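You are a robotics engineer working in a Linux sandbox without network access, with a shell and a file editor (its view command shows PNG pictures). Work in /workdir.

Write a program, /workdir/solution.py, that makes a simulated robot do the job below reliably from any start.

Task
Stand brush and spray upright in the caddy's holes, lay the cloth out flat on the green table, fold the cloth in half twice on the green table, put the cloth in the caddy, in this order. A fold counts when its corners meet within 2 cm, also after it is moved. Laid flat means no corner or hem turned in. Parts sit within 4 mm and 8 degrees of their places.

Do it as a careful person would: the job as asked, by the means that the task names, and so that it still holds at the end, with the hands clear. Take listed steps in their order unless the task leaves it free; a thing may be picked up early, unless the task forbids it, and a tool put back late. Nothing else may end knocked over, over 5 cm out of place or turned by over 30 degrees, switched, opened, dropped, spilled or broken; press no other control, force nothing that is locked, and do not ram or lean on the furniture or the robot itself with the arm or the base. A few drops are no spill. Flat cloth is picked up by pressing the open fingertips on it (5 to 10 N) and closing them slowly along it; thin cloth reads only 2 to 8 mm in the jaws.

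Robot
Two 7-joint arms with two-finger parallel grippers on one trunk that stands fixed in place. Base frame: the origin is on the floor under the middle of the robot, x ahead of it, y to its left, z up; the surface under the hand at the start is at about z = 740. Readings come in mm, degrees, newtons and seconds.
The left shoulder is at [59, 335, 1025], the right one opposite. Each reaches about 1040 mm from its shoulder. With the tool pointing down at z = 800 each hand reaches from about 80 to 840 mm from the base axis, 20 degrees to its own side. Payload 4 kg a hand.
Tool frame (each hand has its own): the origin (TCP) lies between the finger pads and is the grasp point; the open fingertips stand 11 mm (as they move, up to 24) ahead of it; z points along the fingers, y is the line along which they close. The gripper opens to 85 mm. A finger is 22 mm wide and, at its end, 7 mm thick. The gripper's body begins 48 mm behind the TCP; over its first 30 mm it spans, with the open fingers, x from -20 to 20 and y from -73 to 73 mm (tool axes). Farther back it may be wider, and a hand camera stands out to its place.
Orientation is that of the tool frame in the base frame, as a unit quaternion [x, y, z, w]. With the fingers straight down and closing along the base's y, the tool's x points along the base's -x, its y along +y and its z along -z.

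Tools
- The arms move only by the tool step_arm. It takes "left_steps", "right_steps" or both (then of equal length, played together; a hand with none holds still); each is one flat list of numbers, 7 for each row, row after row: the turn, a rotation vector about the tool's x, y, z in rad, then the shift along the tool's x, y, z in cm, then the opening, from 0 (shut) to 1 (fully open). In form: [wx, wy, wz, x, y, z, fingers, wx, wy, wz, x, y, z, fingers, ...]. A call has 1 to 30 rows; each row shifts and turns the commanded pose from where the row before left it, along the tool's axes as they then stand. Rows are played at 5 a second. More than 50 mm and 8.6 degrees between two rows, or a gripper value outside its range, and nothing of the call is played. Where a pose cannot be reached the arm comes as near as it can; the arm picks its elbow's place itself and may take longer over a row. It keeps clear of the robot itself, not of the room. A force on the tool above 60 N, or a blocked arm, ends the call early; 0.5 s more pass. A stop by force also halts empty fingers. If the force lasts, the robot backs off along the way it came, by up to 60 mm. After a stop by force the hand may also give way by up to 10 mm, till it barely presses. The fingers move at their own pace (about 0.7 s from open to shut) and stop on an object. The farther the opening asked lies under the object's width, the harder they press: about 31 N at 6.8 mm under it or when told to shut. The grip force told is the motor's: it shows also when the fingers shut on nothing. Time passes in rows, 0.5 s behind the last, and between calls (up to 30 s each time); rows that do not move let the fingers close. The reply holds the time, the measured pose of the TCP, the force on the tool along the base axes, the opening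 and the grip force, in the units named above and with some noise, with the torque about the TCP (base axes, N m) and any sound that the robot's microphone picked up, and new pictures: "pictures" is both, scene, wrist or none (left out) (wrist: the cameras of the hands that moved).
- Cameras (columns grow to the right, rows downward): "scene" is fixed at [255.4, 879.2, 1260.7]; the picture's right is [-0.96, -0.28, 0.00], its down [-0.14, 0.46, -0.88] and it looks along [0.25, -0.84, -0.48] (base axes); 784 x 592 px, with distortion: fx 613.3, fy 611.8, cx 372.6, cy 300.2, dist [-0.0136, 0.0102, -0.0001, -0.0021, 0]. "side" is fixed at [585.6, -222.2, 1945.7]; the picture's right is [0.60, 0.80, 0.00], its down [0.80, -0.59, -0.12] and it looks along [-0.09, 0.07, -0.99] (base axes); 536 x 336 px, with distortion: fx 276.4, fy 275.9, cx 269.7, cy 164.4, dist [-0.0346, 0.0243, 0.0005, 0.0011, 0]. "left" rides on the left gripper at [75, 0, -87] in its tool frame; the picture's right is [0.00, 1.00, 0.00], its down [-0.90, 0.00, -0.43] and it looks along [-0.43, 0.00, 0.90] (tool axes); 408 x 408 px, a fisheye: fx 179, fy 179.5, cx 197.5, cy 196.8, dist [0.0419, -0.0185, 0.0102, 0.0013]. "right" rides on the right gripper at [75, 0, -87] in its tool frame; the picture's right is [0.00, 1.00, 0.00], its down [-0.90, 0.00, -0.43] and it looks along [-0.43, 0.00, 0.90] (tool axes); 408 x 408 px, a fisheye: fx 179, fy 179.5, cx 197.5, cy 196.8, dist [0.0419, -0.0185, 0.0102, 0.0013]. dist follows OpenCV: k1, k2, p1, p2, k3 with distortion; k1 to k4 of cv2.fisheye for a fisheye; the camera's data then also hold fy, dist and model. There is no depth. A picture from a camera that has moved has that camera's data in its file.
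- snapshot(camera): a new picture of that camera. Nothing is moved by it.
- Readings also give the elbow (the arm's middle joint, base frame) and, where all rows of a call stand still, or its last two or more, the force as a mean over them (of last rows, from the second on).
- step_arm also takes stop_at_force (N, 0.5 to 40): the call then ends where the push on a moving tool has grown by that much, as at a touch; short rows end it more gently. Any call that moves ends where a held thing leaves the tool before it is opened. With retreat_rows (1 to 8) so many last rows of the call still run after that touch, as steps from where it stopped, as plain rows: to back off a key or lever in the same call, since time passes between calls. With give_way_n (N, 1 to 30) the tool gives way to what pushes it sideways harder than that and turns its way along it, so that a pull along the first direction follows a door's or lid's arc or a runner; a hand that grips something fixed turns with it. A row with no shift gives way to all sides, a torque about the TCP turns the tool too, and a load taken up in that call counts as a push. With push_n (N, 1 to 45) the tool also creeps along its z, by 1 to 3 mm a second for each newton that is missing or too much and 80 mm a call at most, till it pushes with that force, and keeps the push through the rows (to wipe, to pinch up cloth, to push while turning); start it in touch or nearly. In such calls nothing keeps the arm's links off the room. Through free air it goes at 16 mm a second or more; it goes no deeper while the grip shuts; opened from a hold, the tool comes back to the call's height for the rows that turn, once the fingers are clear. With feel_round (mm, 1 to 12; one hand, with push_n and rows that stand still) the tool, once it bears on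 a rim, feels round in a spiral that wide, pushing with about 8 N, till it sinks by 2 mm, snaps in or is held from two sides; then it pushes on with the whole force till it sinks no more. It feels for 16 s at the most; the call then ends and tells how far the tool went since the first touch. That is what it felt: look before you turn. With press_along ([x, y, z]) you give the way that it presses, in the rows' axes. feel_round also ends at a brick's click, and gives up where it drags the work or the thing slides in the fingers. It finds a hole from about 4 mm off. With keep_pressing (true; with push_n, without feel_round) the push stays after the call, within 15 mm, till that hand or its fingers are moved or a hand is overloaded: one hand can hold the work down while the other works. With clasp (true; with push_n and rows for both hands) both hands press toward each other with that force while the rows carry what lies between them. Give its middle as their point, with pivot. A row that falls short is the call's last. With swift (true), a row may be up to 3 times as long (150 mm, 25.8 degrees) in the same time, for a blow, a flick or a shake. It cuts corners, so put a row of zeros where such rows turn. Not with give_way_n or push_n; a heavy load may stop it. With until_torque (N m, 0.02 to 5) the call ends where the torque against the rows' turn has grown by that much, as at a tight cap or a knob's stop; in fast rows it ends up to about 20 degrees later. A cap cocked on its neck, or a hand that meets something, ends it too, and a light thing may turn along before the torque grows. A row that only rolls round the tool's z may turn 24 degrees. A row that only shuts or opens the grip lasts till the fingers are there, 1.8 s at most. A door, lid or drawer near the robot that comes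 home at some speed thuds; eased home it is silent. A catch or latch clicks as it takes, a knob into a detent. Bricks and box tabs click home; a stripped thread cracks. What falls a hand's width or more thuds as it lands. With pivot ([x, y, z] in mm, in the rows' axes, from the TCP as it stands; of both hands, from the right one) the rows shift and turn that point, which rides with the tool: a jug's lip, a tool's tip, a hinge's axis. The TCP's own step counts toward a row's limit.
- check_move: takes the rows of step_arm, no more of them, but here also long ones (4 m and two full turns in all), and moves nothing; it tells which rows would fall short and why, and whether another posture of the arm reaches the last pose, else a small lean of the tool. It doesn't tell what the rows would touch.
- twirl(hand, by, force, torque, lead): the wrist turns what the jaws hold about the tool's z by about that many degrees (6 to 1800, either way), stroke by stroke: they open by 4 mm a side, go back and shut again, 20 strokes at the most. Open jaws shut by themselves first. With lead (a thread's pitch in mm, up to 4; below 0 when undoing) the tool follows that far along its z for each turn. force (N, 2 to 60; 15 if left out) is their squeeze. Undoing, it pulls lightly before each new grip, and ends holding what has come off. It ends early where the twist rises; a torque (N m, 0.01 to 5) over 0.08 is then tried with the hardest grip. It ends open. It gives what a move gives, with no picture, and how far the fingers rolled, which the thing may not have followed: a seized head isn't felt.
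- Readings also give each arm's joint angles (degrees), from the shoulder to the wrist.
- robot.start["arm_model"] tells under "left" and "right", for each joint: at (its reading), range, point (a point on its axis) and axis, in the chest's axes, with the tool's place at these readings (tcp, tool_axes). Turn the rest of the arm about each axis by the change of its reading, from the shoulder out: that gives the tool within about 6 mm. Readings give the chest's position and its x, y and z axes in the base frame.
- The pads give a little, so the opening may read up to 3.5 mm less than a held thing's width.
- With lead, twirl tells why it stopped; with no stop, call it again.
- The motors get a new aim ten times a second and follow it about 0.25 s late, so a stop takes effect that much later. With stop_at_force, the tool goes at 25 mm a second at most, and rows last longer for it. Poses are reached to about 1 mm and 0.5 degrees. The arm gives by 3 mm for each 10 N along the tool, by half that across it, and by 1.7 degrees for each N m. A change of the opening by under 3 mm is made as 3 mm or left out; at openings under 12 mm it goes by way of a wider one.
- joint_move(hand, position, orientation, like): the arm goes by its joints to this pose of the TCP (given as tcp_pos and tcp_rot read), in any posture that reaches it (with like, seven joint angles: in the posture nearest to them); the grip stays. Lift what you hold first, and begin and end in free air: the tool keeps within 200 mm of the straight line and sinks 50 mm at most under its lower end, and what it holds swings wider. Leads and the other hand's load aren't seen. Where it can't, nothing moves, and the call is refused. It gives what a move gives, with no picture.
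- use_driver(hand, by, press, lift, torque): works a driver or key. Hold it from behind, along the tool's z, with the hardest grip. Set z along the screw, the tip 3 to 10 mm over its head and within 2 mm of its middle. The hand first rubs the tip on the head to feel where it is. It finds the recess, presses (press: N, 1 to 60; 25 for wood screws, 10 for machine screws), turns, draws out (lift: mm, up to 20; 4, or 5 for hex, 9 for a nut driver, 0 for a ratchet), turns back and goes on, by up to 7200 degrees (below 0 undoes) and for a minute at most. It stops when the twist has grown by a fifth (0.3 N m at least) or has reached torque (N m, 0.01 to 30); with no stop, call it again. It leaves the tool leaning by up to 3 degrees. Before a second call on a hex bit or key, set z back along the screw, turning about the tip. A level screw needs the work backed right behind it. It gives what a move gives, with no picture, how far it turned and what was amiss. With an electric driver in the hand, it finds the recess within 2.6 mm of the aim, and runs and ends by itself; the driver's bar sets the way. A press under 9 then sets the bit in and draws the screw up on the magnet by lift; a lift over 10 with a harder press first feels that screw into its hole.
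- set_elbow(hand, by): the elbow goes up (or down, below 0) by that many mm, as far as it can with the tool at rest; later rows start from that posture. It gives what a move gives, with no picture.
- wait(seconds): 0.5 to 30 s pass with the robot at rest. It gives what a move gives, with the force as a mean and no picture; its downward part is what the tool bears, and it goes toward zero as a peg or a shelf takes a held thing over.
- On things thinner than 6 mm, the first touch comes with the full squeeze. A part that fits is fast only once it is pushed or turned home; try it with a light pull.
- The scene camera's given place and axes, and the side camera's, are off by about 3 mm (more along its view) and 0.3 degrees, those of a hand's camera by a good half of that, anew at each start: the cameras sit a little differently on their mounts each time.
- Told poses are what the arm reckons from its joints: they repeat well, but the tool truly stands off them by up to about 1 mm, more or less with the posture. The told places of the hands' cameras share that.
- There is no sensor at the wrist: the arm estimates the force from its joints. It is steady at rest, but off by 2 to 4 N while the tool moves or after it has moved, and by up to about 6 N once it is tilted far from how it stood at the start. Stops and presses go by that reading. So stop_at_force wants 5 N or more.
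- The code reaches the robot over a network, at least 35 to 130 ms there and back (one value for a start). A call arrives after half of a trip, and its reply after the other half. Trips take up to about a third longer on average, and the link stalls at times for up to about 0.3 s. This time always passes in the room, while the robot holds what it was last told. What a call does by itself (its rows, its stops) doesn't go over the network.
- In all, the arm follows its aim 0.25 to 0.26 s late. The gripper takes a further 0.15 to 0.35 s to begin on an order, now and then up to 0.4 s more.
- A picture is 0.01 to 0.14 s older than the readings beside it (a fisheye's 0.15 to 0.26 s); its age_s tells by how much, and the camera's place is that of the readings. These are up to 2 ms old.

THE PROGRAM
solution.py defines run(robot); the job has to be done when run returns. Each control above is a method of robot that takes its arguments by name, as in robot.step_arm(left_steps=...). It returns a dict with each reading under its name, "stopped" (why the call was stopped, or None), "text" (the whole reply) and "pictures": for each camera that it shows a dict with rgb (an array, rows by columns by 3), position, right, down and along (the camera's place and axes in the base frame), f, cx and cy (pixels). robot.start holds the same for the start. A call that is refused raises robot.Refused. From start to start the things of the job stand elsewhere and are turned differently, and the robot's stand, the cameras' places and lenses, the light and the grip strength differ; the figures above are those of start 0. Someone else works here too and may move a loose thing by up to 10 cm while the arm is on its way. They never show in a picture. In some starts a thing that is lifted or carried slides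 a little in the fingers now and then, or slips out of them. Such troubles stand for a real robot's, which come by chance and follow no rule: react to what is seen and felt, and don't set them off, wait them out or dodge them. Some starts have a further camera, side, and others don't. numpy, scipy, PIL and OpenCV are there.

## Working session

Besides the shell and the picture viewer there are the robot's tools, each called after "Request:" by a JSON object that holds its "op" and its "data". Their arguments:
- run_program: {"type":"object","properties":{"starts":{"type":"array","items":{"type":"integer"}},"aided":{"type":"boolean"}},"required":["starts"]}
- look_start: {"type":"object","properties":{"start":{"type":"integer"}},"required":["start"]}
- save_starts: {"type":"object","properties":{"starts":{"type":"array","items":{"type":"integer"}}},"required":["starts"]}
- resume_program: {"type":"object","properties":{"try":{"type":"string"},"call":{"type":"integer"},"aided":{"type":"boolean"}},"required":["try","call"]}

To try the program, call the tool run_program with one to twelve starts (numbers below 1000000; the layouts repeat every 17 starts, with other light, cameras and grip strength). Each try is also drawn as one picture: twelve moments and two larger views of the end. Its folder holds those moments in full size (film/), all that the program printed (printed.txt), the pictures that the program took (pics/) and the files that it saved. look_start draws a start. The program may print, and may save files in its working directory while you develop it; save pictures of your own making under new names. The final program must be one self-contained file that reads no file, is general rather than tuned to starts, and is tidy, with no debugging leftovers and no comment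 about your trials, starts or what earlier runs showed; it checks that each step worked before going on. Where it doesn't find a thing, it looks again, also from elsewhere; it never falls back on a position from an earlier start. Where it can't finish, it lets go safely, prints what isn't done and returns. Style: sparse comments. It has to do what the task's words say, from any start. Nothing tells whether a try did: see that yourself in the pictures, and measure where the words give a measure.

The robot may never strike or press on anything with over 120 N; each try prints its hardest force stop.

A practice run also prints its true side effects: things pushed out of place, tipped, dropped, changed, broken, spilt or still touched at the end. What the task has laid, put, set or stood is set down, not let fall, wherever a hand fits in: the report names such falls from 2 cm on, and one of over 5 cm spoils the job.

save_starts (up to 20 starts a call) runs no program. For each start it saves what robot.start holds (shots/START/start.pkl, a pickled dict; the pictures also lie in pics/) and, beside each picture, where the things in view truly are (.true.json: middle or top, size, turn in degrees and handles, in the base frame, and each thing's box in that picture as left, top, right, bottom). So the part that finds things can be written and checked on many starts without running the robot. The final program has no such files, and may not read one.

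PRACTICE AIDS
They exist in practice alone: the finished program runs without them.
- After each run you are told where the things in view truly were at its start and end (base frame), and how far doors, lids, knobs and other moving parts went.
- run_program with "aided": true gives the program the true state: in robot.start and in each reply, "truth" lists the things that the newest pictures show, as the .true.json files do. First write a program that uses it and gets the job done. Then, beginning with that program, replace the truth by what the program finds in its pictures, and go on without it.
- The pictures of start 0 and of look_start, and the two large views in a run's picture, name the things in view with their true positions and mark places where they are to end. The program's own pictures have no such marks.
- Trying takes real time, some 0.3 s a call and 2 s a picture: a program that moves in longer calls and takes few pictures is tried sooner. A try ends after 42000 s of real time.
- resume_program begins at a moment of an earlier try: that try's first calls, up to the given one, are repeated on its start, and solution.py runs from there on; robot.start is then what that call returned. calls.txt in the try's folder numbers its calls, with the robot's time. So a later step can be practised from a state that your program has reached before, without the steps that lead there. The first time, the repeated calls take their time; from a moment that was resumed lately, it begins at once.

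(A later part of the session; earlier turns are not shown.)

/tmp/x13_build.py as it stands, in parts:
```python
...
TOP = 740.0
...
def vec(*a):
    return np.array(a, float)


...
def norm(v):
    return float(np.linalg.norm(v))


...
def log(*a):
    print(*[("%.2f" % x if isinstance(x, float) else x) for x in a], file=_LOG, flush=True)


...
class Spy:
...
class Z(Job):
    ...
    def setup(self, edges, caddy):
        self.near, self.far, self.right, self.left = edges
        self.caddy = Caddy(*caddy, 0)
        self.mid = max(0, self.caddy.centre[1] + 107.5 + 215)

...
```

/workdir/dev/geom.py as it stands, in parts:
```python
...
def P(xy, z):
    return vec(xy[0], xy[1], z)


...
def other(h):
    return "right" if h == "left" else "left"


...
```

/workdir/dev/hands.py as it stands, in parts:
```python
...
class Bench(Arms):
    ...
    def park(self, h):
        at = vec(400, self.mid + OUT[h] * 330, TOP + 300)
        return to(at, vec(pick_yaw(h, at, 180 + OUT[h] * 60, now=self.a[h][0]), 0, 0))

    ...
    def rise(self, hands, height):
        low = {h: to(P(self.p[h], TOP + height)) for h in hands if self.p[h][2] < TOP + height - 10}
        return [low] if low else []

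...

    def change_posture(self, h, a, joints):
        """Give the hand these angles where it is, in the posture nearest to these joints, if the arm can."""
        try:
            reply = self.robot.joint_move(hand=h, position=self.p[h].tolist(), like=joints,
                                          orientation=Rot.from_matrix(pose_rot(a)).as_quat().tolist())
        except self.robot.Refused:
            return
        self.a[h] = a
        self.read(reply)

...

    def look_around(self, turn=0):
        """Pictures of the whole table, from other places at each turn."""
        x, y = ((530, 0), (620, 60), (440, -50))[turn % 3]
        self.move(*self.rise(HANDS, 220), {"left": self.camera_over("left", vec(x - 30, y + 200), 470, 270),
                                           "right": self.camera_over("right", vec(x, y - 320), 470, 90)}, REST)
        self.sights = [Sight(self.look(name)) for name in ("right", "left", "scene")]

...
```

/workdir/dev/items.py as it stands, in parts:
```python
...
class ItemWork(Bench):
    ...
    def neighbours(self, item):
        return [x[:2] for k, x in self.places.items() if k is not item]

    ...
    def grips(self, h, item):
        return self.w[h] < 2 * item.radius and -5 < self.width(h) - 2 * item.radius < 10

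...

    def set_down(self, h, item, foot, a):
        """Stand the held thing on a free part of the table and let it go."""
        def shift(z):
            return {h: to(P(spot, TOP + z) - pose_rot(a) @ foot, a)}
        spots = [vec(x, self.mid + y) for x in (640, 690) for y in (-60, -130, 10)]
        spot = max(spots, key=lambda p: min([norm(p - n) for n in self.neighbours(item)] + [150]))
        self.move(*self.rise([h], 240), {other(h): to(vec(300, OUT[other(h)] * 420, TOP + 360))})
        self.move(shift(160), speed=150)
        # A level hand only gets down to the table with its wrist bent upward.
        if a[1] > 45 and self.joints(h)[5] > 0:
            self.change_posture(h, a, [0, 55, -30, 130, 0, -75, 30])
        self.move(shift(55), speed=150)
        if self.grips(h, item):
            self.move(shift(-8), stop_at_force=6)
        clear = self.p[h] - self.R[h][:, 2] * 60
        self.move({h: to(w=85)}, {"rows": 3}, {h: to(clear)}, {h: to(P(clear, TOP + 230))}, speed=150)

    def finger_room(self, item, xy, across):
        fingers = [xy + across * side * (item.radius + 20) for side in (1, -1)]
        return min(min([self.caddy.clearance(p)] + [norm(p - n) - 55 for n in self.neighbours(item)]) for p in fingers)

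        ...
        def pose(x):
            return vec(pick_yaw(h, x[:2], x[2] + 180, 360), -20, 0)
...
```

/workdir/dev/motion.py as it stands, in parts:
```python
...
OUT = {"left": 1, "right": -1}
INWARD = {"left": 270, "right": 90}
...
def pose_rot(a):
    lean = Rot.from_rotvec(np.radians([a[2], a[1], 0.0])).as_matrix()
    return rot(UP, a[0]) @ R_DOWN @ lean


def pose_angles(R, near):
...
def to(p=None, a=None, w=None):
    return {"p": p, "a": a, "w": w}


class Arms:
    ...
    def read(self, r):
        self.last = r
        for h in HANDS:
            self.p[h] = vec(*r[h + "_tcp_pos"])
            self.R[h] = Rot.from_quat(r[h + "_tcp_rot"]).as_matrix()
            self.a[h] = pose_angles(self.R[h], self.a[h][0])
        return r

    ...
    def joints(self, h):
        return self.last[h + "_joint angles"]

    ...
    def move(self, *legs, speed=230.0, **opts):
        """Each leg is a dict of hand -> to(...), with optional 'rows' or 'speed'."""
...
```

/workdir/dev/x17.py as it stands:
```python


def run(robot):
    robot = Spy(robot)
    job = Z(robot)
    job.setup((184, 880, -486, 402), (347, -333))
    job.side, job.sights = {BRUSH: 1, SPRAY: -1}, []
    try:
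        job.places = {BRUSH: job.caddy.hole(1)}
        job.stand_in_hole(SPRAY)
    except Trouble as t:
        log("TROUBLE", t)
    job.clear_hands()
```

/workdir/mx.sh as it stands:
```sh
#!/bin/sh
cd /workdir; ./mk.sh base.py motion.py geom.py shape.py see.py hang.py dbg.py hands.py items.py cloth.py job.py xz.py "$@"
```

```bash
cd /workdir && cat dev/cloth.py
```

```text
# ---------------------------------------------------------------- handling the cloth

def shortening(w):
    """By how much the fingers are shorter at this opening than when shut."""
    return 13 * (w / 85) ** 2.6


def jaws(xy, height, a, w):
    """Pose that puts the middle between the fingertips at a place."""
    return to(P(xy, TOP + height + abs(a[1]) / 5) - (TIP - shortening(w)) * pose_rot(a)[:, 2], a, w)


class Edge:
    """A stretch of the cloth between both hands."""

    def __init__(self, arms):
        left, right = (arms.tip(h)[:2] for h in HANDS)
        self.centre, self.span = (left + right) / 2, norm(left - right)
        self.line = 90 + wrap(heading(left - right) - 90)
        self.yaws = {h: arms.a[h][0] - self.line for h in HANDS}

    def at(self, centre, height, roll=0, line=90, span=None):
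        """Leg that holds it level, the left hand toward line, with the wrists rolled ahead."""
        d = toward(line)
        tips = {h: P(centre + OUT[h] * d * (span or self.span) / 2, TOP + height) for h in HANDS}
        return {h: tip_to(h, tip, within_wrist(h, tip, self.yaws[h] + line), lean=perp(d) * roll) for h, tip in tips.items()}

    def lift(self, goal, height, span=None):
        """Legs that raise it and square it up on the way to a place."""
        return [self.at(self.centre + (goal - self.centre) * t, height * share, line=self.line + (90 - self.line) * t,
                        span=self.span + ((span or self.span) - self.span) * min(1, 2 * t))
                for t, share in ((0.03, 0.3), (0.15, 0.85), (0.4, 1), (0.7, 1), (1, 1))]


class ClothHands(Bench):
    camera_error, doubted, last_held = vec(0, 0, 0), False, vec(1, 0)

    def true_look(self, h):
        cam = self.look(h)
        cam.p -= self.R[h] @ self.camera_error * (h == "left")
        return cam

    def shape(self, h, z=1.5):
        return Shape(self.true_look(h), (self.near - 40, self.far, self.right, self.left + 70), TOP + z)

    def view(self, h, xy, height=420, yaw=180, z=1.5, lean=0):
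        """The cloth from above, by one hand's camera; an idle hand goes out of the way."""
        idle, f = [k for k in HANDS if not self.holds(k)], other(h)
        apart = [{f: to(self.park(f)["p"])}] if f in idle and norm(self.p[h] - self.p[f]) < 230 else []
        self.move(*self.rise(idle, 110), *apart,
                  {k: self.camera_over(k, xy, height, yaw, lean) if k == h else self.park(k) for k in idle}, REST)
        return self.shape(h, z)

    def survey(self, at, z):
        for h in HANDS:
            self.untangle(h)
        for elsewhere in (vec(480, self.mid + 200), self.caddy.centre, vec(660, self.mid)):
            for _ in range(2):
                s = self.view("left" if at[1] > -100 else "right", at, z=z)
                if not s.area or (s.whole and norm(s.centre - at) < 130):
                    break
                at = s.centre
            if s.area:
                self.find_caddy([Sight(self.look("right"))], again=True)
                return s
            at = elsewhere
        raise Trouble("the cloth is not to be seen")

    def grip_at(self, h, xy, yaw, pitch=0, then=None, step=180):
        """Place and angles for a pinch; None where the hand does not get to it."""
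        holes = [self.caddy.hole(side) for side in (1, -1)]
        if not self.on_table(xy, 15) or min(norm(xy - p) for p in holes) < 85:
            return None
        yaw = pick_yaw(h, xy, yaw, step, then, INWARD[h], holes)
        ways = (vec(yaw, pitch + p, 0) for p in sorted(range(-15, 16, 5), key=abs))
        return next(((xy, a) for a in ways if in_reach(h, P(xy, TOP), a)), None)

    def approach(self, grips, width, pile=0, seen=None):
        """Bring the open fingertips just over the cloth, unless it has left where it was seen."""
        def at(height):
            return {h: jaws(xy, height, a, width) for h, (xy, a) in grips.items()}
        idle, first = [h for h in HANDS if not self.holds(h)], next(iter(grips))
        self.move(*self.rise(idle, 70), {**{h: self.park(h) for h in idle}, **at(110 if seen else 80)}, REST if seen else at(pile + 22))
        if seen:
            self.doubted = not self.doubted and self.shape(first).beyond(seen, grips[first][0]) > 700
            if self.doubted:
                log("   moved!")  #D
                return False
            self.move(at(pile + 22))
        self.move({**at(pile + 4), "speed": 100})
        return True

    def shut(self, hands, lift=0):
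        self.move({h: to(self.p[h] + UP * lift) for h in hands}, {h: to(w=5) for h in hands}, {h: to(w=0) for h in hands})
        # The jaws squeeze from their first touch on, so a wad that gives way is held weakly.
        weak = [h for h in hands if self.holds(h) and self.last[h + "_grasp_force"] < 10]
        if weak:
            log("   weak", *["%.1f:%d" % (self.width(h), self.last[h + "_grasp_force"]) for h in weak])  #D
            self.move({h: to(w=self.width(h) + 4) for h in weak}, {h: to(w=0) for h in weak})
        log("   pinched", *["%.1f:%d" % (self.width(h), self.last[h + "_grasp_force"]) for h in hands])  #D
        return all(map(self.holds, hands))

    def pinch(self, grips, pile=0, seen=None):
        """Press the open fingertips on the cloth and close them along it."""
        if not self.approach(grips, 40, pile, seen):
            return False
        self.move(*[{h: to(w=w) for h in grips} for w in (40, 40, *np.linspace(40, 10 + 0.75 * pile, 6))], push_n=7)
        return self.shut(grips, 3.5)

    def let_go(self, hands, width=26):
        self.move({h: to(w=width) for h in hands}, {"rows": 2}, {h: to(self.p[h] - self.R[h][:, 2] * 55) for h in hands}, speed=120)

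    def put_down(self):
        """Lower whatever the hands hold to the table and let it go."""
        shut = [h for h in HANDS if self.w[h] == 0]
        high = [h for h in shut if self.holds(h) and self.tip(h)[2] > TOP + 30]
        if high:
            self.move(*self.rise(shut, 110), {h: tip_to(h, vec(480, self.mid + OUT[h] * 90, TOP + 20), self.a[h][0]) for h in high})
        if shut:
            self.let_go(shut)

    def draw(self, edge, path, speed, y=0):
        """Take an edge through places (from the table's near edge, height, roll); tells whether it is still held."""
        if all(map(self.holds, HANDS)):
            self.move(*[edge.at(vec(self.near + x, self.mid + y), *pose) for x, *pose in path], speed=speed)
        return all(map(self.holds, HANDS))

    def comb_place(self, h):
        return vec(self.near - 60, self.mid + OUT[h] * 140)

    @staticmethod
    def comb(hang, roll=0):
        """A path that draws a hanging hem over the table's near edge, so that no corner lands pointing ahead."""
        return [(-62, hang + 20, roll), (-60, hang + 2, roll), (-25, hang - 42, roll), (60, hang - 53, roll)]


class Unfolding(ClothHands):
    tried, strokes, relaid, doubled, doubling = (), (), 0, 0, -1

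    def reach_in(self, h, point, aim, back, w=None):
        """Pose of a nearly level hand, camera below, that stands back from a point."""
        yaw = INWARD[h] + OUT[h] * aim
        a = leaned(yaw, toward(yaw) * 76)
        return to(point - back * pose_rot(a)[:, 2], a, w)

    def sight_tip(self, h, top, height):
        """Find the lowest corner of the hanging cloth from two sides."""
        views = []
        for _ in range(4):
            self.move({h: self.reach_in(h, P(top, height + 50), (-25, 15)[len(views)], 125, 85)}, REST)
            cam = self.look(h)
            tips = hanging_tips(cam, top)
            was, height = height, np.clip(tips[0][2] if tips else height + 90, TOP + 100, top[2] - 170)
            if tips and height < was + 45:
                views.append((cam.p, tips))
            if len(views) == 2:
                return lowest_tip(views, top), height
        return None, height

    def catch_corner(self, h):
        """Let the cloth hang from hand h and take its lowest corner with the other hand."""
        f, here = other(h), self.tip(h)
        top, height = vec(520, self.mid + (25 if h == "left" else -15), TOP + 520), TOP + 170
        legs = [{h: tip_to(h, top, INWARD[h]), f: self.reach_in(f, P(top, height + 50), -25, 125, 85)}, {"rows": 3}]
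        if here[2] < TOP + 300:
            over = here if here[1] < self.mid - 170 else (here + top) / 2
            legs.insert(0, {h: tip_to(h, P(over, TOP + 350), (self.a[h][0] + INWARD[h]) / 2),
                            f: to(vec(480, self.mid + OUT[f] * 270, TOP + 270), (INWARD[f], 0, 0), 85)})
        self.move(*legs)
        for back in (8, -4, -4):
            if not self.holds(h):
                break
            tip, height = self.sight_tip(f, top, height)
            note(self, "hang")  #D
            log("   tip", tip)  #D
            if tip is not None:
                grip = tip + unit(top - tip) * 27
                self.move({f: self.reach_in(f, grip, 5, 80)}, {f: self.reach_in(f, grip, 5, back), "speed": 120}, {f: to(w=0)})
                if self.holds(f):
                    return self.holds(h)
                self.move({f: to(w=85)}, {"rows": 1}, {f: self.reach_in(f, grip, 5, 125)})
        return False

    def stretch(self, edge, centre, height, most):
        """Move the hands apart till the edge is taut, and take that for its span."""
        self.move(edge.at(centre, height, span=most), stop_at_force=5, speed=25)
        edge.span = Edge(self).span - 5
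        log("   taut", edge.span, "of", most)  #D

    def lay_doubled(self, h, way):
        """From a point in hand h and the corner below it, lay the cloth down doubled, so that a side corner shows."""
        f, edge = other(h), Edge(self)
        edge.yaws = {k: INWARD[k] - 90 for k in HANDS}
        span, middle = norm(self.tip(h) - self.p[f]), (self.tip(h) + self.tip(f)) / 2
        start, end = vec(480 if way > 0 else 720, self.mid + 10), max(345 - self.near, 60)
        legs = []
        for t in (1 / 3, 2 / 3):
            c, d = middle + (P(start, TOP + 290) - middle) * t, rot((1, 0, 0), -OUT[h] * 90 * t) @ UP * (span - 35) / 2
            legs.append({h: tip_to(h, c + d, INWARD[h]), f: tip_to(f, c - d, INWARD[f], lean=toward(INWARD[f]) * 76 * (1 - t))})
        self.move(*legs, edge.at(start, 290, span=span - 25))
        if all(map(self.holds, HANDS)):
            self.stretch(edge, start, 290, span + 15)
        if way > 0:
            self.draw(edge, self.comb(230), 200, 10)
            self.draw(edge, [(150, 140), (235, 55), (285, 6)], 200, max(10, self.caddy.centre[1] + 410 - self.mid))
        else:
            run = start[0] - self.near - end
            self.draw(edge, [(end + run * t, z) for t, z in ((0.8, 256), (0.47, 147), (0.14, 41), (0, 6))], 200, 10)
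        return self.holds(f) and self.tip(f)[2] < TOP + 20

    def lay_flat(self, way, span=None):
        """Lift the two held corners with the hem taut between them, and lay the cloth out behind them."""
        edge, end = Edge(self), max(325 - self.near, 85)
        start = vec(self.near + (60 if way > 0 else end + 395), self.mid)
        self.move(*edge.lift(start, 315, span or SIDE - 80), {"rows": 2})
        if span:
            edge.span = span
        elif all(map(self.holds, HANDS)):
            self.stretch(edge, start, 315, SIDE - 40)
        if way > 0:
            path = self.comb(278) + [(190, 175), (290, 70), (340, 26)]
        else:
            path = [(end + x, z) for x, z in ((390, 285), (305, 258), (175, 160), (55, 65), (0, 26))]
        # The hem hangs below the fingers: a step back lays it down pointing outward.
        self.draw(edge, path, 200)
        self.draw(edge, [(path[-1][0] - 28 * way, 4)], 80)
        self.last_held, self.strokes, self.doubled = vec(way, 0), (), 0

    def corner_grip(self, s, h, tip, inward, then=None):
        depth = next((d for d in range(28, 58, 2) if s.footing(tip + inward * d, heading(inward), 40) > 0.7), 58)
        return self.grip_at(h, tip + inward * depth, heading(inward), then=then)

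    def side_corner(self, s, h, way):
        """The corner at the end of the hem that runs from hand h; a blunt one will do where no other will show."""
        here, k, bluntest = self.tip(h)[:2], int(OUT[h] == way), 108 if self.doubled < 5 else 145
        corners = [q for q in s.corners if q.seen and 65 < q.angle < bluntest and 205 < norm(here - q.tip) < SIDE + 5
                   and way * (here - q.tip)[0] > 100 and q.sides[k] @ unit(here - q.tip) > 0.9]
        return max(corners, key=lambda q: OUT[h] * heading((q.tip - here) * (-way, 1)), default=None)

    def unfold(self, h):
        """With some of the cloth in hand h, work toward two neighbouring corners and lay it out by them."""
        for _ in range(4):
            f, way = other(h), self.doubling
            if not self.catch_corner(h):
                return
            span = norm(self.tip(h) - self.p[f])
            if span < 290:
                # Let go ahead of the level hand, or the cloth falls over it.
                ahead = self.p[f] + P(toward(INWARD[f]) * 0.7, 0.5) * span
                self.move({h: tip_to(h, ahead, INWARD[h])}, {h: to(w=40)}, {"rows": 2}, {h: self.park(h)})
            elif self.lay_doubled(h, way):
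                middle, self.doubling, self.doubled = Edge(self).centre, -way, self.doubled + 1
                self.let_go([h], 30)
                s = self.view(h, middle + (-140 * way, OUT[h] * 20 - 10), 330, 180 + OUT[h] * 45)
                corner = self.side_corner(s, f, way)
                grip = corner and self.corner_grip(s, h, corner.tip, corner.inward, then=(self.comb_place(h), -way * OUT[h] * 50))
                note(self, "tent" + "AB"[way > 0], s, [grip] if grip else [])  #D
                if grip and self.pinch({h: grip}):
                    return self.lay_flat(1)
                if grip:
                    self.let_go([h])
            else:
                return
            h = f

    def hem_grips(self, s):
        """Grips just inside two sound corners with a whole hem between them, the way to lay and the span."""
        if self.relaid > 3 or s.area < 0.62 * SIDE ** 2:
            return None
        found = []
        for p, q in ((p, q) for p in s.corners for q in s.corners if min(p.worth, q.worth) > 0.25):
            d, length = unit(q.tip - p.tip), norm(q.tip - p.tip)
            if not SIDE - 32 < length < SIDE + 12 or p.sides[0] @ d < 0.95 or q.sides[1] @ d > -0.95:
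                continue
            way = 1 if d[1] > -0.2 else -1
            line, grips = 90 + wrap(heading(d * way) - 90), {}
            for h, c, along, across in (("right" if way > 0 else "left", p, *p.sides), ("left" if way > 0 else "right", q, *q.sides[::-1])):
                later = self.comb_place(h) if way > 0 else vec(340, self.mid + OUT[h] * 140)
                grips[h] = self.grip_at(h, c.tip + along * 14 + across * 30, line, then=(later, 90 - line))
            if all(grips.values()):
                worth = p.worth * q.worth + (0.1 + 0.3 * self.relaid) * way + 0.2 * perp(d) @ self.last_held - max(0, SIDE - 4 - length) / 60
                found.append((worth, grips, way, np.clip(length, SIDE - 8, SIDE) - 28))
        return max(found, key=lambda x: x[0])[1:] if found else None

    def any_grip(self, s):
        """A hand and its grip on the most promising corner of the outline."""
        found = []
        spots = [(q.tip, q.inward, q.worth + 0.1 * q.seen + norm(q.tip - s.centre) / 500) for q in s.corners]
        for tip, inward, worth in spots + [(s.centre + (28, 0), vec(-1, 0), -0.5)]:
            for h in HANDS:
                grip = self.corner_grip(s, h, tip, inward)
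                if grip and abs(self.caddy.room(grip[0]) + 2) > 40:
                    again = sum(norm(grip[0] - xy) < 25 for xy in self.tried)
                    found.append((worth - norm(grip[0] - SHOULDER[h]) / 3000 - 0.5 * again, h, grip))
        if not found:
            raise Trouble("the cloth is out of reach")
        return max(found, key=lambda x: x[0])[1:]

    def open_out(self, s):
        hem = self.hem_grips(s)
        self.relaid = self.relaid + 1 if hem else 0
        if hem:
            note(self, "relay%d" % hem[1], s, hem[0].values())  #D
            if self.pinch(hem[0]):
                self.lay_flat(*hem[1:])
        else:
            h, grip = self.any_grip(s)
            self.tried += (grip[0],)
            note(self, "first", s, [grip])  #D
            if self.pinch({h: grip}, pile=10 * (self.caddy.room(grip[0]) < 0)):
                self.unfold(h)
        return vec(self.near + 270, self.mid)


class Smoothing(Unfolding):
    def free_for_finger(self, xy):
        return self.on_table(xy, 12) and self.caddy.room(xy) > 28 and all(norm(xy - self.caddy.hole(k)) > 85 for k in (1, -1))

    def vain_wipes(self, end, out, slack):
        return sum(slack > was - 6 for at, way, was in self.strokes if way @ out > 0.9 and abs((end - at) @ perp(out)) < 60)

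    def pick_stroke(self, s):
        """Where to hold, and from where to where to wipe, to take the most slack out of a spread cloth."""
        if s.area < 0.62 * SIDE ** 2 or len(self.strokes) > (9 if s.area > 0.8 * SIDE ** 2 else 2):
            return None
        ears = [rim for rim, _, missing in s.blunt_corners() if missing > 12]
        chords = [(end, out, start, SIDE - norm(end - start)) for end, out, start in s.chords()]
        turned_in = ears or any(slack > 75 or (slack > 25 and self.vain_wipes(end, out, slack)) for end, out, _, slack in chords)
        if turned_in and self.relaid < 2 and self.hem_grips(s):
            return None
        found = []
        for end, out, start, slack in chords:
            hold, clear = start + out * 25, all(norm(p - ear) > 50 for p in (start, end) for ear in ears)
            beyond = max((k for k in range(0, int(min(slack, 90)) + 1, 2) if self.free_for_finger(end + out * k)), default=0)
            vain = self.vain_wipes(end, out, slack) + 2 * (not 18 < slack < 40 and self.vain_wipes(end, -out, slack))
            # A wipe from just inside the rim draws a pleat out; one from farther in turns back a hem that lies on top.
            insets = (8, slack + 20)[:1 + (25 < slack < 70)]
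            if slack > (28 if turned_in else 13) and beyond > slack / 2 and clear and self.free_for_finger(hold) and vain < len(insets):
                worth = slack + 12 * out @ self.last_held + norm(end - s.centre) / 5
                found.append((worth, hold, end - out * insets[vain], end + out * beyond, slack))
        return max(found, key=lambda x: x[0], default=[0])[1:]

    def pick_ear(self, s):
        """A turned-in corner that is worth a try with one hand: that hand, its angles, the crease, the way out, the size."""
        if s.area < (0.75 if self.relaid or not self.hem_grips(s) else 0.9) * SIDE ** 2:
            return None
        for rim, out, missing in s.blunt_corners():
            crease = s.rim(rim, -out)
            if 6 <= missing < 32 and not self.vain_wipes(crease, out, missing) and self.free_for_finger(crease + out * 40):
                for h in sorted(HANDS, key=lambda h: -OUT[h] * crease[1]):
                    grip = self.grip_at(h, crease, heading(out) + 90)
                    if grip and not grip[1][1]:
                        return h, grip[1], crease, out, missing

    def turn_out(self, h, a, crease, out, missing):
        """One fingertip holds the cloth while the other sweeps the corner out; a slight pinch then bends the crease back."""
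        self.strokes += ((crease, out, missing),)
        self.approach({h: (crease - out * (missing + 27), leaned(a[0], out * 1.5))}, 12)
        self.move({h: to(), "rows": 3}, push_n=9)
        sweep = [{h: to(self.p[h] + P(out * (w - 12) / 2, -shortening(w)), w=w)} for w in np.linspace(21, 84, 8)]
        self.move(*sweep, REST, push_n=9)
        self.move({h: to(self.p[h] + UP * 40)})
        peek(self, "swept", h)  #D
        spot = crease + out * (missing - 17)
        self.approach({h: (spot - out * 34, a)}, 32)
        self.move({h: jaws(spot, 4, a, 32)}, speed=60)
        self.move(*[{h: to(w=w)} for w in (32, 32, 32, 27, 22, 17)], REST, push_n=7)
        peek(self, "ridge", h)  #D
        self.let_go([h], 32)

    def smooth(self, hold, start, end, slack):
        """One hand holds the cloth down while the other's fingertips wipe outward over the hem."""
        out, holes = unit(end - start), [self.caddy.hole(side) for side in (1, -1)]
        self.strokes += ((end, out, slack),)
        h = "left" if heading(start) > heading(hold) else "right"
        spots, apart = {h: start, other(h): hold}, out * np.clip((225 - norm(start - hold)) / 4, 0, 20)
        yaws = {k: pick_yaw(k, xy, heading(out) + 90, now=self.a[k][0], shun=holes) for k, xy in spots.items()}

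        def at(height, spots=spots):
            return {k: tip_to(k, P(xy, TOP + height), yaws[k], 0, -apart if k == h else apart) for k, xy in spots.items()}
        self.move(*self.rise(HANDS, 90), at(110), at(24), {**at(6), "speed": 100})
        if all(norm(self.tip(k) - P(xy, TOP + 6)) < 10 for k, xy in spots.items()):
            self.move({other(h): to(), "rows": 3}, push_n=15, keep_pressing=True)
            self.move({h: to(), "rows": 3}, at(6, {h: end}), push_n=6, speed=80)
        self.move({h: to(self.p[h] + UP * 20)}, *self.rise(HANDS, 70), {k: to(w=40) for k in HANDS})


class Folding(ClothHands):
    """The left hand takes several layers at once by their faces, where they stand out over the table's left edge."""
    OVERHANG = 27
    edge = None

    def ease(self):
        """The longer the work has taken, the more millimetres are let pass."""
        return max(0, self.last["time"] - 700) / 120

    def take_bearings(self, s, h="left"):
        """The same view with the hand turned round tells how far its pictures are off; then find the left edge closely."""
        if s.centre[1] > -100:
            turned = self.view(h, s.centre, yaw=0)
            error = (turned.centre - s.centre) / 2 if turned.whole else vec(0, 0)
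            log("   camera", -error, "true", s.quad()[0].mean(0) - np.mean(self.robot.cloth["own_corners"], 0)[:2] if self.robot.cloth else "")  #D
            self.camera_error = self.R[h].T @ P(error * (norm(error) < 8), 0)
        near = vec(430, self.left)
        self.move({h: self.camera_over(h, near, 240, 160)}, REST)
        self.edge = vec(near[0], left_edge(self.true_look(h), near))
        log("   edge %.1f" % (self.edge[1] - T(self.robot, "green table")["top"][1] - 440))  #D

    def middle_grips(self, s, ends):
        d = unit(ends[0] - ends[1])
        return {h: self.grip_at(h, s.rim(p, -OUT[h] * d) - OUT[h] * d * 13, heading(d), then=(self.comb_place(h), wrap(90 - heading(d))))
                for h, p in zip(HANDS, ends)}

    def curls(self, s):
        """For each corner the way out and its height: raised, it seems farther out in a low, slanting view."""
        found = []
        for yaw in (0, 180):
            low = self.view("left", s.centre, 140, yaw, lean=30)
            found += [(out, low.outreach(s, out)) for out in s.diagonals() if low.area and out @ toward(yaw) > 0]
            note(self, "slant", low)  #D
        tc = np.array(self.robot.cloth["own_corners"]) if self.robot.cloth else np.zeros((4, 3))  #D
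        log("   raised?", *["%d:%.1f/%.1f" % (heading(d), z, tc[np.argmax(tc[:, :2] @ d), 2] - 741) for d, z in found])  #D
        self.move(*self.rise(HANDS, 200))
        self.raise_elbows()
        return found

    def halve(self, s):
        """Pinch both ends of a middle line, lift the cloth till it hangs doubled and lay it down so."""
        curls = self.curls(s)

        def risk(ends):
            """The far left corner comes to lie on top, where a curl matters most; the far right one undermost."""
            left = unit(ends[0] - ends[1])
            shares = [(0.42 if out @ perp(left) > 0 else 1.0 if out @ left > 0 else 0.15) * max(1.5, height) for out, height in curls]
            return norm(shares) - 0.3 * left[1]
        lines = [ends for ends in s.middle_lines() if ends[0][1] > ends[1][1] - SIDE / 2 and risk(ends) < 5.5 + self.ease()]
        grips = next((g for g in (self.middle_grips(s, ends) for ends in sorted(lines, key=risk)) if all(g.values())), None)
        note(self, "halve", s, grips.values() if grips else [])  #D
        if not grips:
            return self.open_out(s)
        log("   line %d" % heading(grips["left"][0] - grips["right"][0]))  #D
        if self.pinch(grips, 0, s):
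            edge = Edge(self)
            self.move(*edge.lift(vec(self.near + 40, self.mid), 175))
            self.draw(edge, self.comb(142, 18) + [(150, 45, 25), (240, 12, 30)], 140)
        return vec(self.near + 180, self.mid)

    def slide(self, s, start, turn, end, pile, h="left"):
        """Press on the cloth with two fingertips and slide it to a place, turning it on the way."""
        if not self.approach({h: (start, vec(90 - turn, 0, 0))}, 50, pile, s):
            return False
        self.move({h: to(self.p[h] - UP * 5.5), "speed": 20})
        self.move({h: to(), "rows": 2}, {h: to(P(end, self.p[h][2]), (90, 0, 0))}, push_n=6, speed=110)
        self.move({h: to(self.p[h] + UP * 50)})
        return True

    def take_faces(self, x, pile, h="left"):
        """Scoop the drooping overhang up with the lower finger and shut the jaws on it."""
        a = leaned(180, toward(270) * 78)

        def at(out, lower, w):
            return {h: jaws(vec(x, self.edge[1] + out - w / 10), lower + w / 2, a, w)}
        aside = to(P((300, self.caddy.centre[1] - 230), TOP + 330), (INWARD[other(h)], 0, 0), 85)
        self.move({**at(70, 70, 60), other(h): aside}, at(55, -36, 60), {**at(10, -36, 60), "speed": 100})
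        self.move(at(9, -20, 46), at(5, -12, 36), at(6, -5, 26), at(7, -2, 18), at(7, -1, 12))
        peek(self, "scooped", h)  #D
        if self.shut([h]) and pile / 2 < self.width(h) < 12:
            return True
        self.move(at(7, -12, 30), {"rows": 2}, at(55, -12, 30), at(55, 100, 30))
        return False

    def take_at_edge(self, s, rim, out, along, pile, h="left"):
        """Slide the cloth till a place on its rim stands out over the edge, and grip that side so far from its near corner.
        Gives the outline there; where the grip fails, the cloth is drawn back onto the table."""
        if not self.slide(s, rim - out * (self.OVERHANG + 20), wrap(90 - heading(out)), self.edge - (0, 20), pile):
            return None
        for tried in (False, True):
            s = self.view(h, self.edge - (0, 90), 330, z=pile)
            note(self, "overhang", s)  #D
            if not s.area:
                return None
            near = s.side(90)[1]
            log("   over %.0f" % (near[1] - self.edge[1]), *["%.0f:%d" % (c[1] - self.edge[1], c[2] - TOP) for c in (self.robot.cloth or {}).get("own_corners", []) if c[1] > self.edge[1] - 40])  #D
            if not tried and 12 < near[1] - self.edge[1] < 60 and self.take_faces(near[0] + along, pile):
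                return s
        back = sum(s.side(270)) / 2 + (0, 45)
        self.slide(s, back, 0, back - (0, 90), pile)

    def quarter(self, s, h="left"):
        """Carry the strip's left end over onto its right end, landing low so that the corners keep their places."""
        far, near = s.side(90)
        length = norm(far + near - sum(s.side(270))) / 2
        note(self, "quarter", s)  #D
        s = self.take_at_edge(s, (near + far) / 2, perp(unit(far - near)), 75, 3)
        if s:
            tip, (to_near, to_far) = self.tip(h)[:2], s.side(270)
            along = unit(to_far - to_near)
            goal = to_near + along * 75
            log("   depth", length - norm(tip - goal))  #D
            goal += perp(along) * (length - norm(tip - goal) + 6)

            def at(share, height, lean):
                return self.held_at(tip + (goal - tip) * share, height, lean, heading(along) * share)
            self.move(at(0.03, 35, 62), at(0.2, 88, 40), at(0.5, 108, 18), at(0.78, 78, 5), at(0.95, 36, -5), speed=130)
            self.move(at(1, 17, -12), speed=80)
            self.move(at(1, 16, -50))
            peek(self, "down", h)  #D
            self.let_go([h], 16)
        return self.edge - (0, 210)

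    @staticmethod
    def held_at(xy, height, lean, yaw=0, h="left"):
        return {h: tip_to(h, P(xy, TOP + height), yaw + 180, lean=toward(yaw - 90) * lean)}

    def stow(self, s, h="left"):
        """Take the packet by its open hem, and lay it into the tray from the right wall on."""
        note(self, "stow", s)  #D
        fold, corner = s.side(180)
        along = unit(fold - corner)
        if not self.take_at_edge(s, corner + along * 70, perp(along), 66, 6):
            return self.edge - (0, 150)
        self.move(*[self.held_at(self.edge - (0, y), *pose) for y, *pose in ((12, 60, 45), (70, 150, 25), (120, 190, 20))], speed=150)
        self.move(self.held_at(self.caddy.at(0, 200), 190, 30))
        peek(self, "hung")  #D
        self.find_caddy([Sight(self.look(other(h)))], again=True)
        path = ((-128, 185, 40), (-126, 160, 40), (-88, 149, 38), (-40, 128, 36), (5, 90, 36), (40, 48, 38), (58, 22, 40))
        if self.holds(h):
            self.move(*[self.held_at(self.caddy.at(-10, left), *pose, self.caddy.yaw) for left, *pose in path], speed=140)
        peek(self, "in", "right")  #D
        return self.caddy.centre
```

```bash
cd /workdir && sed -n 45,62p runs/059_start136/calls.txt | cut -c1-200; cat dev/xz.py; cat dev/geom.py
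```

```text
45 106.8 s snapshot
46 106.9 s snapshot
47 107.0 s snapshot
48 109.4 s step_arm
49 109.4 s snapshot
50 111.0 s step_arm
51 115.2 s step_arm
52 117.1 s step_arm
53 121.0 s step_arm
54 127.0 s step_arm
55 128.4 s step_arm
56 131.6 s step_arm
57 136.1 s step_arm
58 139.8 s step_arm
59 145.3 s joint_move
60 148.6 s step_arm
61 148.6 s snapshot
62 148.7 s snapshot


class Z(Job):
    tiles = ()

    def setup(self, edges, caddy):
        self.near, self.far, self.right, self.left = edges
        self.caddy = Caddy(*caddy, 0)
        self.mid = max(0, self.caddy.centre[1] + 107.5 + 215)

    def tc(self):
        return np.array(self.robot.cloth["own_corners"], float)

    def peep(self, tag, h, point, zoom=3):
        cam = self.look(h)
        u, v = cam.project(point)
        im = cv2.resize(cv2.getRectSubPix(cam.rgb, (int(420 / zoom), int(336 / zoom)), (float(u), float(v))), (420, 336), interpolation=cv2.INTER_CUBIC)
        cv2.putText(im, tag, (2, 12), 0, 0.45, (255, 0, 0), 1)
        self.tiles += (np.clip(im, 0, 255).astype(np.uint8),)
        t = list(self.tiles) + [np.zeros_like(self.tiles[0])] * (-len(self.tiles) % 3)
        cv2.imwrite("tiles.png", np.vstack([np.hstack(t[k:k + 3]) for k in range(0, len(t), 3)])[..., ::-1])


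def peek(job, tag, cam="scene"):
    job.peep(tag, cam, job.tip("left") + (0, 0, -20 * (cam == "scene")), {"scene": 2, "left": 1.4, "right": 1.4}[cam])
    c = job.tc()
    log("   peek", tag, "gap %.0f" % max(norm(a - b) for a in c for b in c), c.astype(int).tolist(), "top", job.robot.cloth["top_z"], "tip", job.tip("left"))


TIP = 24.0


def P(xy, z):
    return vec(xy[0], xy[1], z)


def heading(d):
    return math.degrees(math.atan2(d[1], d[0]))


def toward(deg):
    return vec(math.cos(math.radians(deg)), math.sin(math.radians(deg)))


def wrap(deg):
    return (deg + 180) % 360 - 180


def perp(d):
    return vec(-d[1], d[0])


def other(h):
    return "right" if h == "left" else "left"


def leaned(yaw, lean):
    """Angles of a tool whose fingers point along the horizontal vector lean, by its length in degrees."""
    t = pose_rot((yaw, 0, 0)).T @ P(lean, 0)
    return vec(yaw, t[0], -t[1])


def in_reach(h, tip, a):
    z = pose_rot(a)[:, 2]
    d = tip - (310 + TIP) * z - P(SHOULDER[h], 1025)
    L = norm(d)
    if not 265 < L < 715:
        return False
    rise = math.asin(d[2] / L) - math.acos((L * L + 314 ** 2 - 421 ** 2) / (2 * L * 314))
    return P(unit(d[:2]) * math.cos(rise), math.sin(rise)) @ z > math.cos(math.radians(110))


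def tip_to(h, tip, yaw, w=None, lean=(0, 0)):
    """Fingertips to a point; the tool leans outward or inward as far as the reach asks for."""
    out = unit(tip[:2] - SHOULDER[h])
    ways = (leaned(yaw, vec(*lean) + out * deg) for deg in sorted(range(-24, 64, 3), key=abs))
    a = next((a for a in ways if in_reach(h, tip, a)), leaned(yaw, vec(*lean)))
    return to(tip - TIP * pose_rot(a)[:, 2], a, w)


def yaw_margin(h, xy, yaw):
    return 180 - abs(yaw - Arms.azimuth(h, xy) - 180)


def within_wrist(h, xy, yaw):
    middle = Arms.azimuth(h, xy) + 180
    return min(max(yaw, middle - 165), middle + 165)


def pick_yaw(h, xy, yaw, step=180, then=None, now=None, shun=()):
    """Of the equivalent yaws, one that keeps the camera off the shunned places and the wrist off its ends,
    also after a later (place, turn)."""
    def worth(y):
        m = yaw_margin(h, xy, y)
        if then is not None:
            m = min(m, yaw_margin(h, then[0], y + then[1]))
        blocked = any(norm(xy[:2] - toward(y) * 75 - p) < 60 for p in shun)
        return min(m, 30) - (0 if now is None else abs(y - now) / 20) + m / 100 - 25 * blocked
    return max((yaw % step + step * k for k in range(-360 // step, 720 // step)), key=worth)
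```

```bash
cd /workdir && cat dev/mock7.py | head -120; ls dev
```

```text
import sys,os
os.makedirs('/tmp/mk_start0',exist_ok=True); os.chdir('/tmp/mk_start0')
if os.path.exists('log.txt'): os.remove('log.txt')
exec(open('/workdir/solution.py').read())
sys.path.insert(0,'/workdir/dev'); import mock, json, glob
k=int(sys.argv[1]); variant=sys.argv[2]; K=int(sys.argv[3]) if len(sys.argv)>3 else 0
TT={t['name']:t for f in glob.glob(f'/workdir/shots/{k}/pics/*.true.json') for t in json.load(open(f))['things']}
tb=TT['green table']['top']
BLUE=(55,120,200)
def sq(c,a,b,turn=0):
    d=toward(turn); return [P(vec(*c)+d*i*a/2+perp(d)*j*b/2,741.5) for i,j in ((1,1),(-1,1),(-1,-1),(1,-1))]
class Script:
    n=0; st=0; k=0; over=False
    def held(s,m,h): return 4.0
    def polys(s,m,cam):
        hi=[h for h in HANDS if m.w[h]==0 and m.p[h][2]>1200]
        if hi:
            t=m.p[hi[0]]+24*m.R[hi[0]][:,2]; return [([t,t+vec(60,0,-250),t+vec(0,0,-400),t+vec(-60,0,-250)],BLUE)]
        if any(m.w[h]==0 for h in HANDS) and s.st==0:
            if job.doubling<0:
                x=job.near+285; y=max(job.mid+10,job.caddy.centre[1]+410); return [([vec(x,y+190,741),vec(x-210,y,741),vec(x,y-190,741)],BLUE)]
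            x=max(345,job.near+60); return [([vec(x,job.mid+200,741),vec(x+210,job.mid+10,741),vec(x,job.mid-180,741)],BLUE)]
        mid=job.mid; N=job.near
        c=vec(N+210,mid) if variant!='n' else vec(max(325,N+85)+150,mid)
        turn={'a':8,'r':-12,'s':0,'n':5}[variant]
        if s.over: return [(sq((430,job.edge[1]+27-(157 if s.st==2 else 78)),156,314 if s.st==2 else 156),BLUE)]
        if s.st==0: return [(sq((430,200 if variant!='r' else -60),150,120,20),BLUE)]
        if s.st==1 and s.k<4: return [(sq(c,280,315,turn) if variant!='s' else sq(c,315,280,turn),BLUE)]
        return [([None,sq((N+250 if variant!='n' else 520,mid),314,314,2),sq((N+170,mid),155,315),sq((430,job.left-210),156,156),sq(job.caddy.centre,155,155)][s.st],BLUE)]
sc=Script(); rb=Spy(mock.Mock(k,Cam,sc)); rb.cloth=None; rb.learn=lambda r:None
def jm(hand,position,orientation,like):
    log('JOINT MOVE',hand,np.round(rb._r.arm[hand].q)); a=rb._r.arm[hand]; a.q=np.array(like,float); rb._r.R[hand]=Rot.from_quat(orientation).as_matrix(); a.go(rb._r.p[hand],rb._r.R[hand]); return rb._r.reply()
rb._r.joint_move=jm
job=Job(rb); job.stowed=False
job.near,job.far,job.right,job.left=tb[0]-345,tb[0]+345,tb[1]-440,tb[1]+440
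job.caddy=Caddy(tb[0]-190,tb[1]-290,0); job.mid=max(0,job.caddy.centre[1]+107.5+215)
job.find_caddy=lambda s,again=False:True
job.move({"left": job.camera_over("left", vec(500, 200), 470, 270),"right": job.camera_over("right", vec(530, -320), 470, 90)})
def after(name,f):
    g=getattr(job,name)
    def w(*a):
        r=g(*a); f(); return r
    setattr(job,name,w)
def setst(n):
    def f(): sc.st=n; sc.k+=(n==1); sc.over=False
    return f
after('open_out',setst(1)); after('smooth',setst(1)); after('halve',setst(2)); after('quarter',setst(3)); after('stow',setst(4))
after('slide',lambda: setattr(sc,'over',True)); left_edge=lambda cam,near: near[1]; peek=lambda *a:None
job.cap=1e9; job.doubling=1 if K%2 else -1
if variant=='n': after('open_out',lambda: setattr(job,'last_held',vec(-1,0)))
job.do_cloth()
print('table',tb,'t',rb.t)
for l in open('log.txt'):
    if 'MOCK' in l: print('   ',l.split('|')[0][:14],l[l.index('MOCK'):].strip())
    elif l.startswith('==') or 'JOINT' in l or 'moved' in l: print(l.split()[2] if l.startswith('==') else l.strip(),end=' ')
print()
base.py
cloth.py
cloth_v1.py
dbg.py
e1.py
e2.py
e3.py
e4.py
exbase.py
exp_col.py
geom.py
hands.py
hang.py
items.py
job.py
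job0.py
mock.py
mock6.py
mock7.py
motion.py
offline.py
old
see.py
shape.py
t1.py
t2.py
t3.py
t4.py
t5.py
t6.py
t7.py
x1.py
x10.py
x11.py
x12.py
x13.py
x14.py
x15.py
x16.py
x17.py
x2.py
x3.py
x4.py
x5.py
x6.py
x7.py
x8.py
x9.py
xb.py
xc.py
xz.py
```

```bash
cd /workdir && cat > dev/x18.py <<'EOF'


def run(robot):
    robot = Spy(robot)
    job = Z(robot)
    job.setup((184, 880, -486, 402), (347, -333))
    h = "right"
    job.w[h] = 23
    job.a[h] = pose_angles(job.R[h], 205)
    log(job.a[h], job.p[h], job.joints(h))

    def rows(goals):
        p0, R0, out = job.p[h], job.R[h], []
        for p, a in goals:
            R = pose_rot(a)
            out += [*Rot.from_matrix(R0.T @ R).as_rotvec(), *(R0.T @ (p - p0) / 10), 23 / 85]
            p0, R0 = p, R
        return [round(float(x), 5) for x in out]
    for yaw in (165, 175, 185, 195, 205, 215, 225, 235, 245, 260):
        a = vec(yaw, 70, 0)
        r = robot.check_move(right_steps=rows([(job.p[h], a)] + [(P(job.p[h], z), a) for z in (930, 890, 860, 830, 800)]))
        log("yaw", yaw, r["text"][:600].replace("\n", " / "))
    for like in ([0, 55, -30, 130, 0, -75, 30], [7, 37, -25, 127, -9, -52, 18]):
        try:
            job.read(robot.joint_move(hand=h, position=job.p[h].tolist(), like=like, orientation=Rot.from_matrix(job.R[h]).as_quat().tolist()))
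            break
        except robot.Refused as e:
            log("REFUSED", like, e)
EOF
./mx.sh x18.py
```

```text
ok
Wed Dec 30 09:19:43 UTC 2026
```

Request:
{"op": "resume_program", "data": {"try": "059_start136", "call": 54, "aided": true}}

```text
start 136: the program ran to its end; ended at 140 s after 11 calls; force stops 0; side effects: none; picture: runs/060_start136/film.png
truly, at the start (base frame, mm): dusting brush middle [624.0, -362.0, 797.0], turned -32.0 degrees; screen spray middle [603.0, -174.0, 796.0], turned -44.0 degrees; cloth middle [433.0, 192.0, 757.0], its own corners [[493.0, 81.0, 741.0], [446.0, 158.0, 741.0], [357.0, 249.0, 741.0], [337.0, 211.0, 741.0]], 23% lying open; green table top [535.0, -40.0, 740.0], turned -90.0 degrees; caddy top [345.0, -330.0, 744.0], turned -90.0 degrees; spam tile middle [500.0, -798.0, 811.0], turned -90.0 degrees; fake review tile middle [425.0, -829.0, 789.0], turned -90.0 degrees; caddy middle [370.0, -330.0, 757.0], turned -90.0 degrees; complaint tile middle [500.0, -860.0, 811.0], turned -90.0 degrees; spam tile middle [425.0, -891.0, 789.0], turned -90.0 degrees
truly, at the end (base frame, mm): dusting brush middle [478.0, -290.0, 801.0], turned -33.0 degrees; screen spray middle [576.0, -359.0, 757.0], turned -16.0 degrees; cloth middle [433.0, 192.0, 757.0], its own corners [[493.0, 81.0, 741.0], [446.0, 158.0, 741.0], [357.0, 249.0, 741.0], [337.0, 211.0, 741.0]], 23% lying open; green table top [535.0, -40.0, 740.0], turned -90.0 degrees; caddy top [345.0, -330.0, 744.0], turned -90.0 degrees; caddy middle [370.0, -330.0, 757.0], turned -90.0 degrees
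```

```bash
cd /workdir && cat runs/060_start136/log.txt | cut -c1-700
```

```text
[204.6  69.8   0.1] [628.1 -64.7 990.3] [5.5, 34.0, -26.8, 125.8, 169.1, 48.5, -160.2]
yaw 165 every row is in reach
yaw 175 every row is in reach
yaw 185 every row is in reach
yaw 195 every row is in reach
yaw 205 right hand would fall short: row 5, 6 (row 5: joint 5 at its end (1 is at the shoulder); short by 7.0 mm and 0.0 degrees; another posture of the arm reaches the last pose)
yaw 215 every row is in reach
yaw 225 every row is in reach
yaw 235 every row is in reach
yaw 245 every row is in reach
yaw 260 every row is in reach
  #11 t=140.1 {'hand': 'right', 'position': [628.1, -64.7, 990.3], 'like': [0, 55, -30, 130, 0, -75, 30], 'orientation': [0.8010656900799903, 0.17501435176529126, 0.5590458436388448, -0.12301008724074756]} | r [628.4, -64.7, 990.6] F[-0.1, 3.0, 1.1] w25.5 g0.1 j[-4, 38, -41, 126, -16, -51, 32]
```

```bash
cd /workdir && python3 - <<'EOF'
import re
p='dev/hands.py'; s=open(p).read()
old=s[s.index('    def change_posture'):s.index('    def look_around')]
new='''    def change_posture(self, h, pose, joints):
        """Go to a pose in the posture nearest to these joints; tells whether the arm could."""
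        try:
            reply = self.robot.joint_move(hand=h, position=pose["p"].tolist(), like=joints,
                                          orientation=Rot.from_matrix(pose_rot(pose["a"])).as_quat().tolist())
        except self.robot.Refused as refusal:
            log("   refused", refusal)  #D
            return False
        self.a[h] = pose["a"]
        self.read(reply)
        return True

    def untangle(self, h):
        """Bring an empty arm whose wrist has flipped or whose elbow has sunk back to its plain posture."""
        if self.joints(h)[5] < 0 or abs(self.joints(h)[2]) > 50:
            self.move(*self.rise([h], 110), {h: self.park(h)})
            self.change_posture(h, to(self.p[h], vec(INWARD[h], 0, 0)), [5 * OUT[h], 10, 0, 100, 0, 70, -90])

'''
s=s.replace(old,new).replace("except self.robot.Refused as refusal:\n            log(\"   refused\", refusal)  #D","except self.robot.Refused:\n            log(\"   refused\", __import__('sys').exc_info()[1])  #D")
open(p,'w').write(s)
p='dev/items.py'; s=open(p).read()
old=s[s.index('    def set_down'):s.index('    def finger_room')]
new='''    def set_down(self, h, item, foot, a):
        """Stand the held thing on a free part of the table and let it go."""
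        def shift(z, a=a):
            return {h: to(P(spot, TOP + z) - pose_rot(a) @ foot, a)}
        spots = [vec(x, self.mid + y) for x in (640, 690) for y in (-60, -130, 10)]
        spot = max(spots, key=lambda p: min([norm(p - n) for n in self.neighbours(item)] + [150]))
        self.move(*self.rise([h], 240), {other(h): to(vec(300, OUT[other(h)] * 420, TOP + 360))})
        # A level hand only gets down to the table with its wrist bent upward.
        for lean in (35, 55):
            if a[1] > 45 and self.grips(h, item) and not self.change_posture(h, shift(180)[h], [0, 45, -30, 130, 0, -60, 30]):
                self.move(shift(180, vec(a[0], lean, 0)), speed=150)
            else:
                break
        for z, touch in ((160, {}), (55, {}), (-8, {"stop_at_force": 6})):
            if self.grips(h, item):
                self.move(shift(z), speed=150, **touch)
        clear = self.p[h] - self.R[h][:, 2] * 60
        self.move({h: to(w=85)}, {"rows": 3}, {h: to(clear)}, *self.rise([h], 230) and [{h: to(P(clear, TOP + 230))}], speed=150)

'''
s=s.replace(old,new)
open(p,'w').write(s)
EOF
./mx.sh x17.py
```

```text
ok
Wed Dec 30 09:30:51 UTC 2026
```

Request:
{"op": "resume_program", "data": {"try": "051_start136", "call": 27, "aided": true}}

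```text
start 136: the program ran to its end; ended at 150 s after 45 calls; force stops 0; side effects: none; picture: runs/061_start136/film.png
truly, at the start (base frame, mm): dusting brush middle [624.0, -362.0, 797.0], turned -32.0 degrees; screen spray middle [603.0, -174.0, 796.0], turned -44.0 degrees; cloth middle [433.0, 192.0, 757.0], its own corners [[493.0, 81.0, 741.0], [446.0, 158.0, 741.0], [357.0, 249.0, 741.0], [337.0, 211.0, 741.0]], 23% lying open; green table top [535.0, -40.0, 740.0], turned -90.0 degrees; caddy top [345.0, -330.0, 744.0], turned -90.0 degrees; spam tile middle [500.0, -798.0, 811.0], turned -90.0 degrees; fake review tile middle [425.0, -829.0, 789.0], turned -90.0 degrees; caddy middle [370.0, -330.0, 757.0], turned -90.0 degrees; complaint tile middle [500.0, -860.0, 811.0], turned -90.0 degrees; spam tile middle [425.0, -891.0, 789.0], turned -90.0 degrees
truly, at the end (base frame, mm): dusting brush middle [478.0, -290.0, 801.0], turned -33.0 degrees; screen spray middle [478.0, -370.0, 800.0], turned 79.0 degrees; cloth middle [433.0, 192.0, 757.0], its own corners [[493.0, 81.0, 741.0], [446.0, 158.0, 741.0], [357.0, 249.0, 741.0], [337.0, 211.0, 741.0]], 23% lying open; green table top [535.0, -40.0, 740.0], turned -90.0 degrees; caddy top [345.0, -330.0, 744.0], turned -90.0 degrees; caddy middle [370.0, -330.0, 757.0], turned -90.0 degrees
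```

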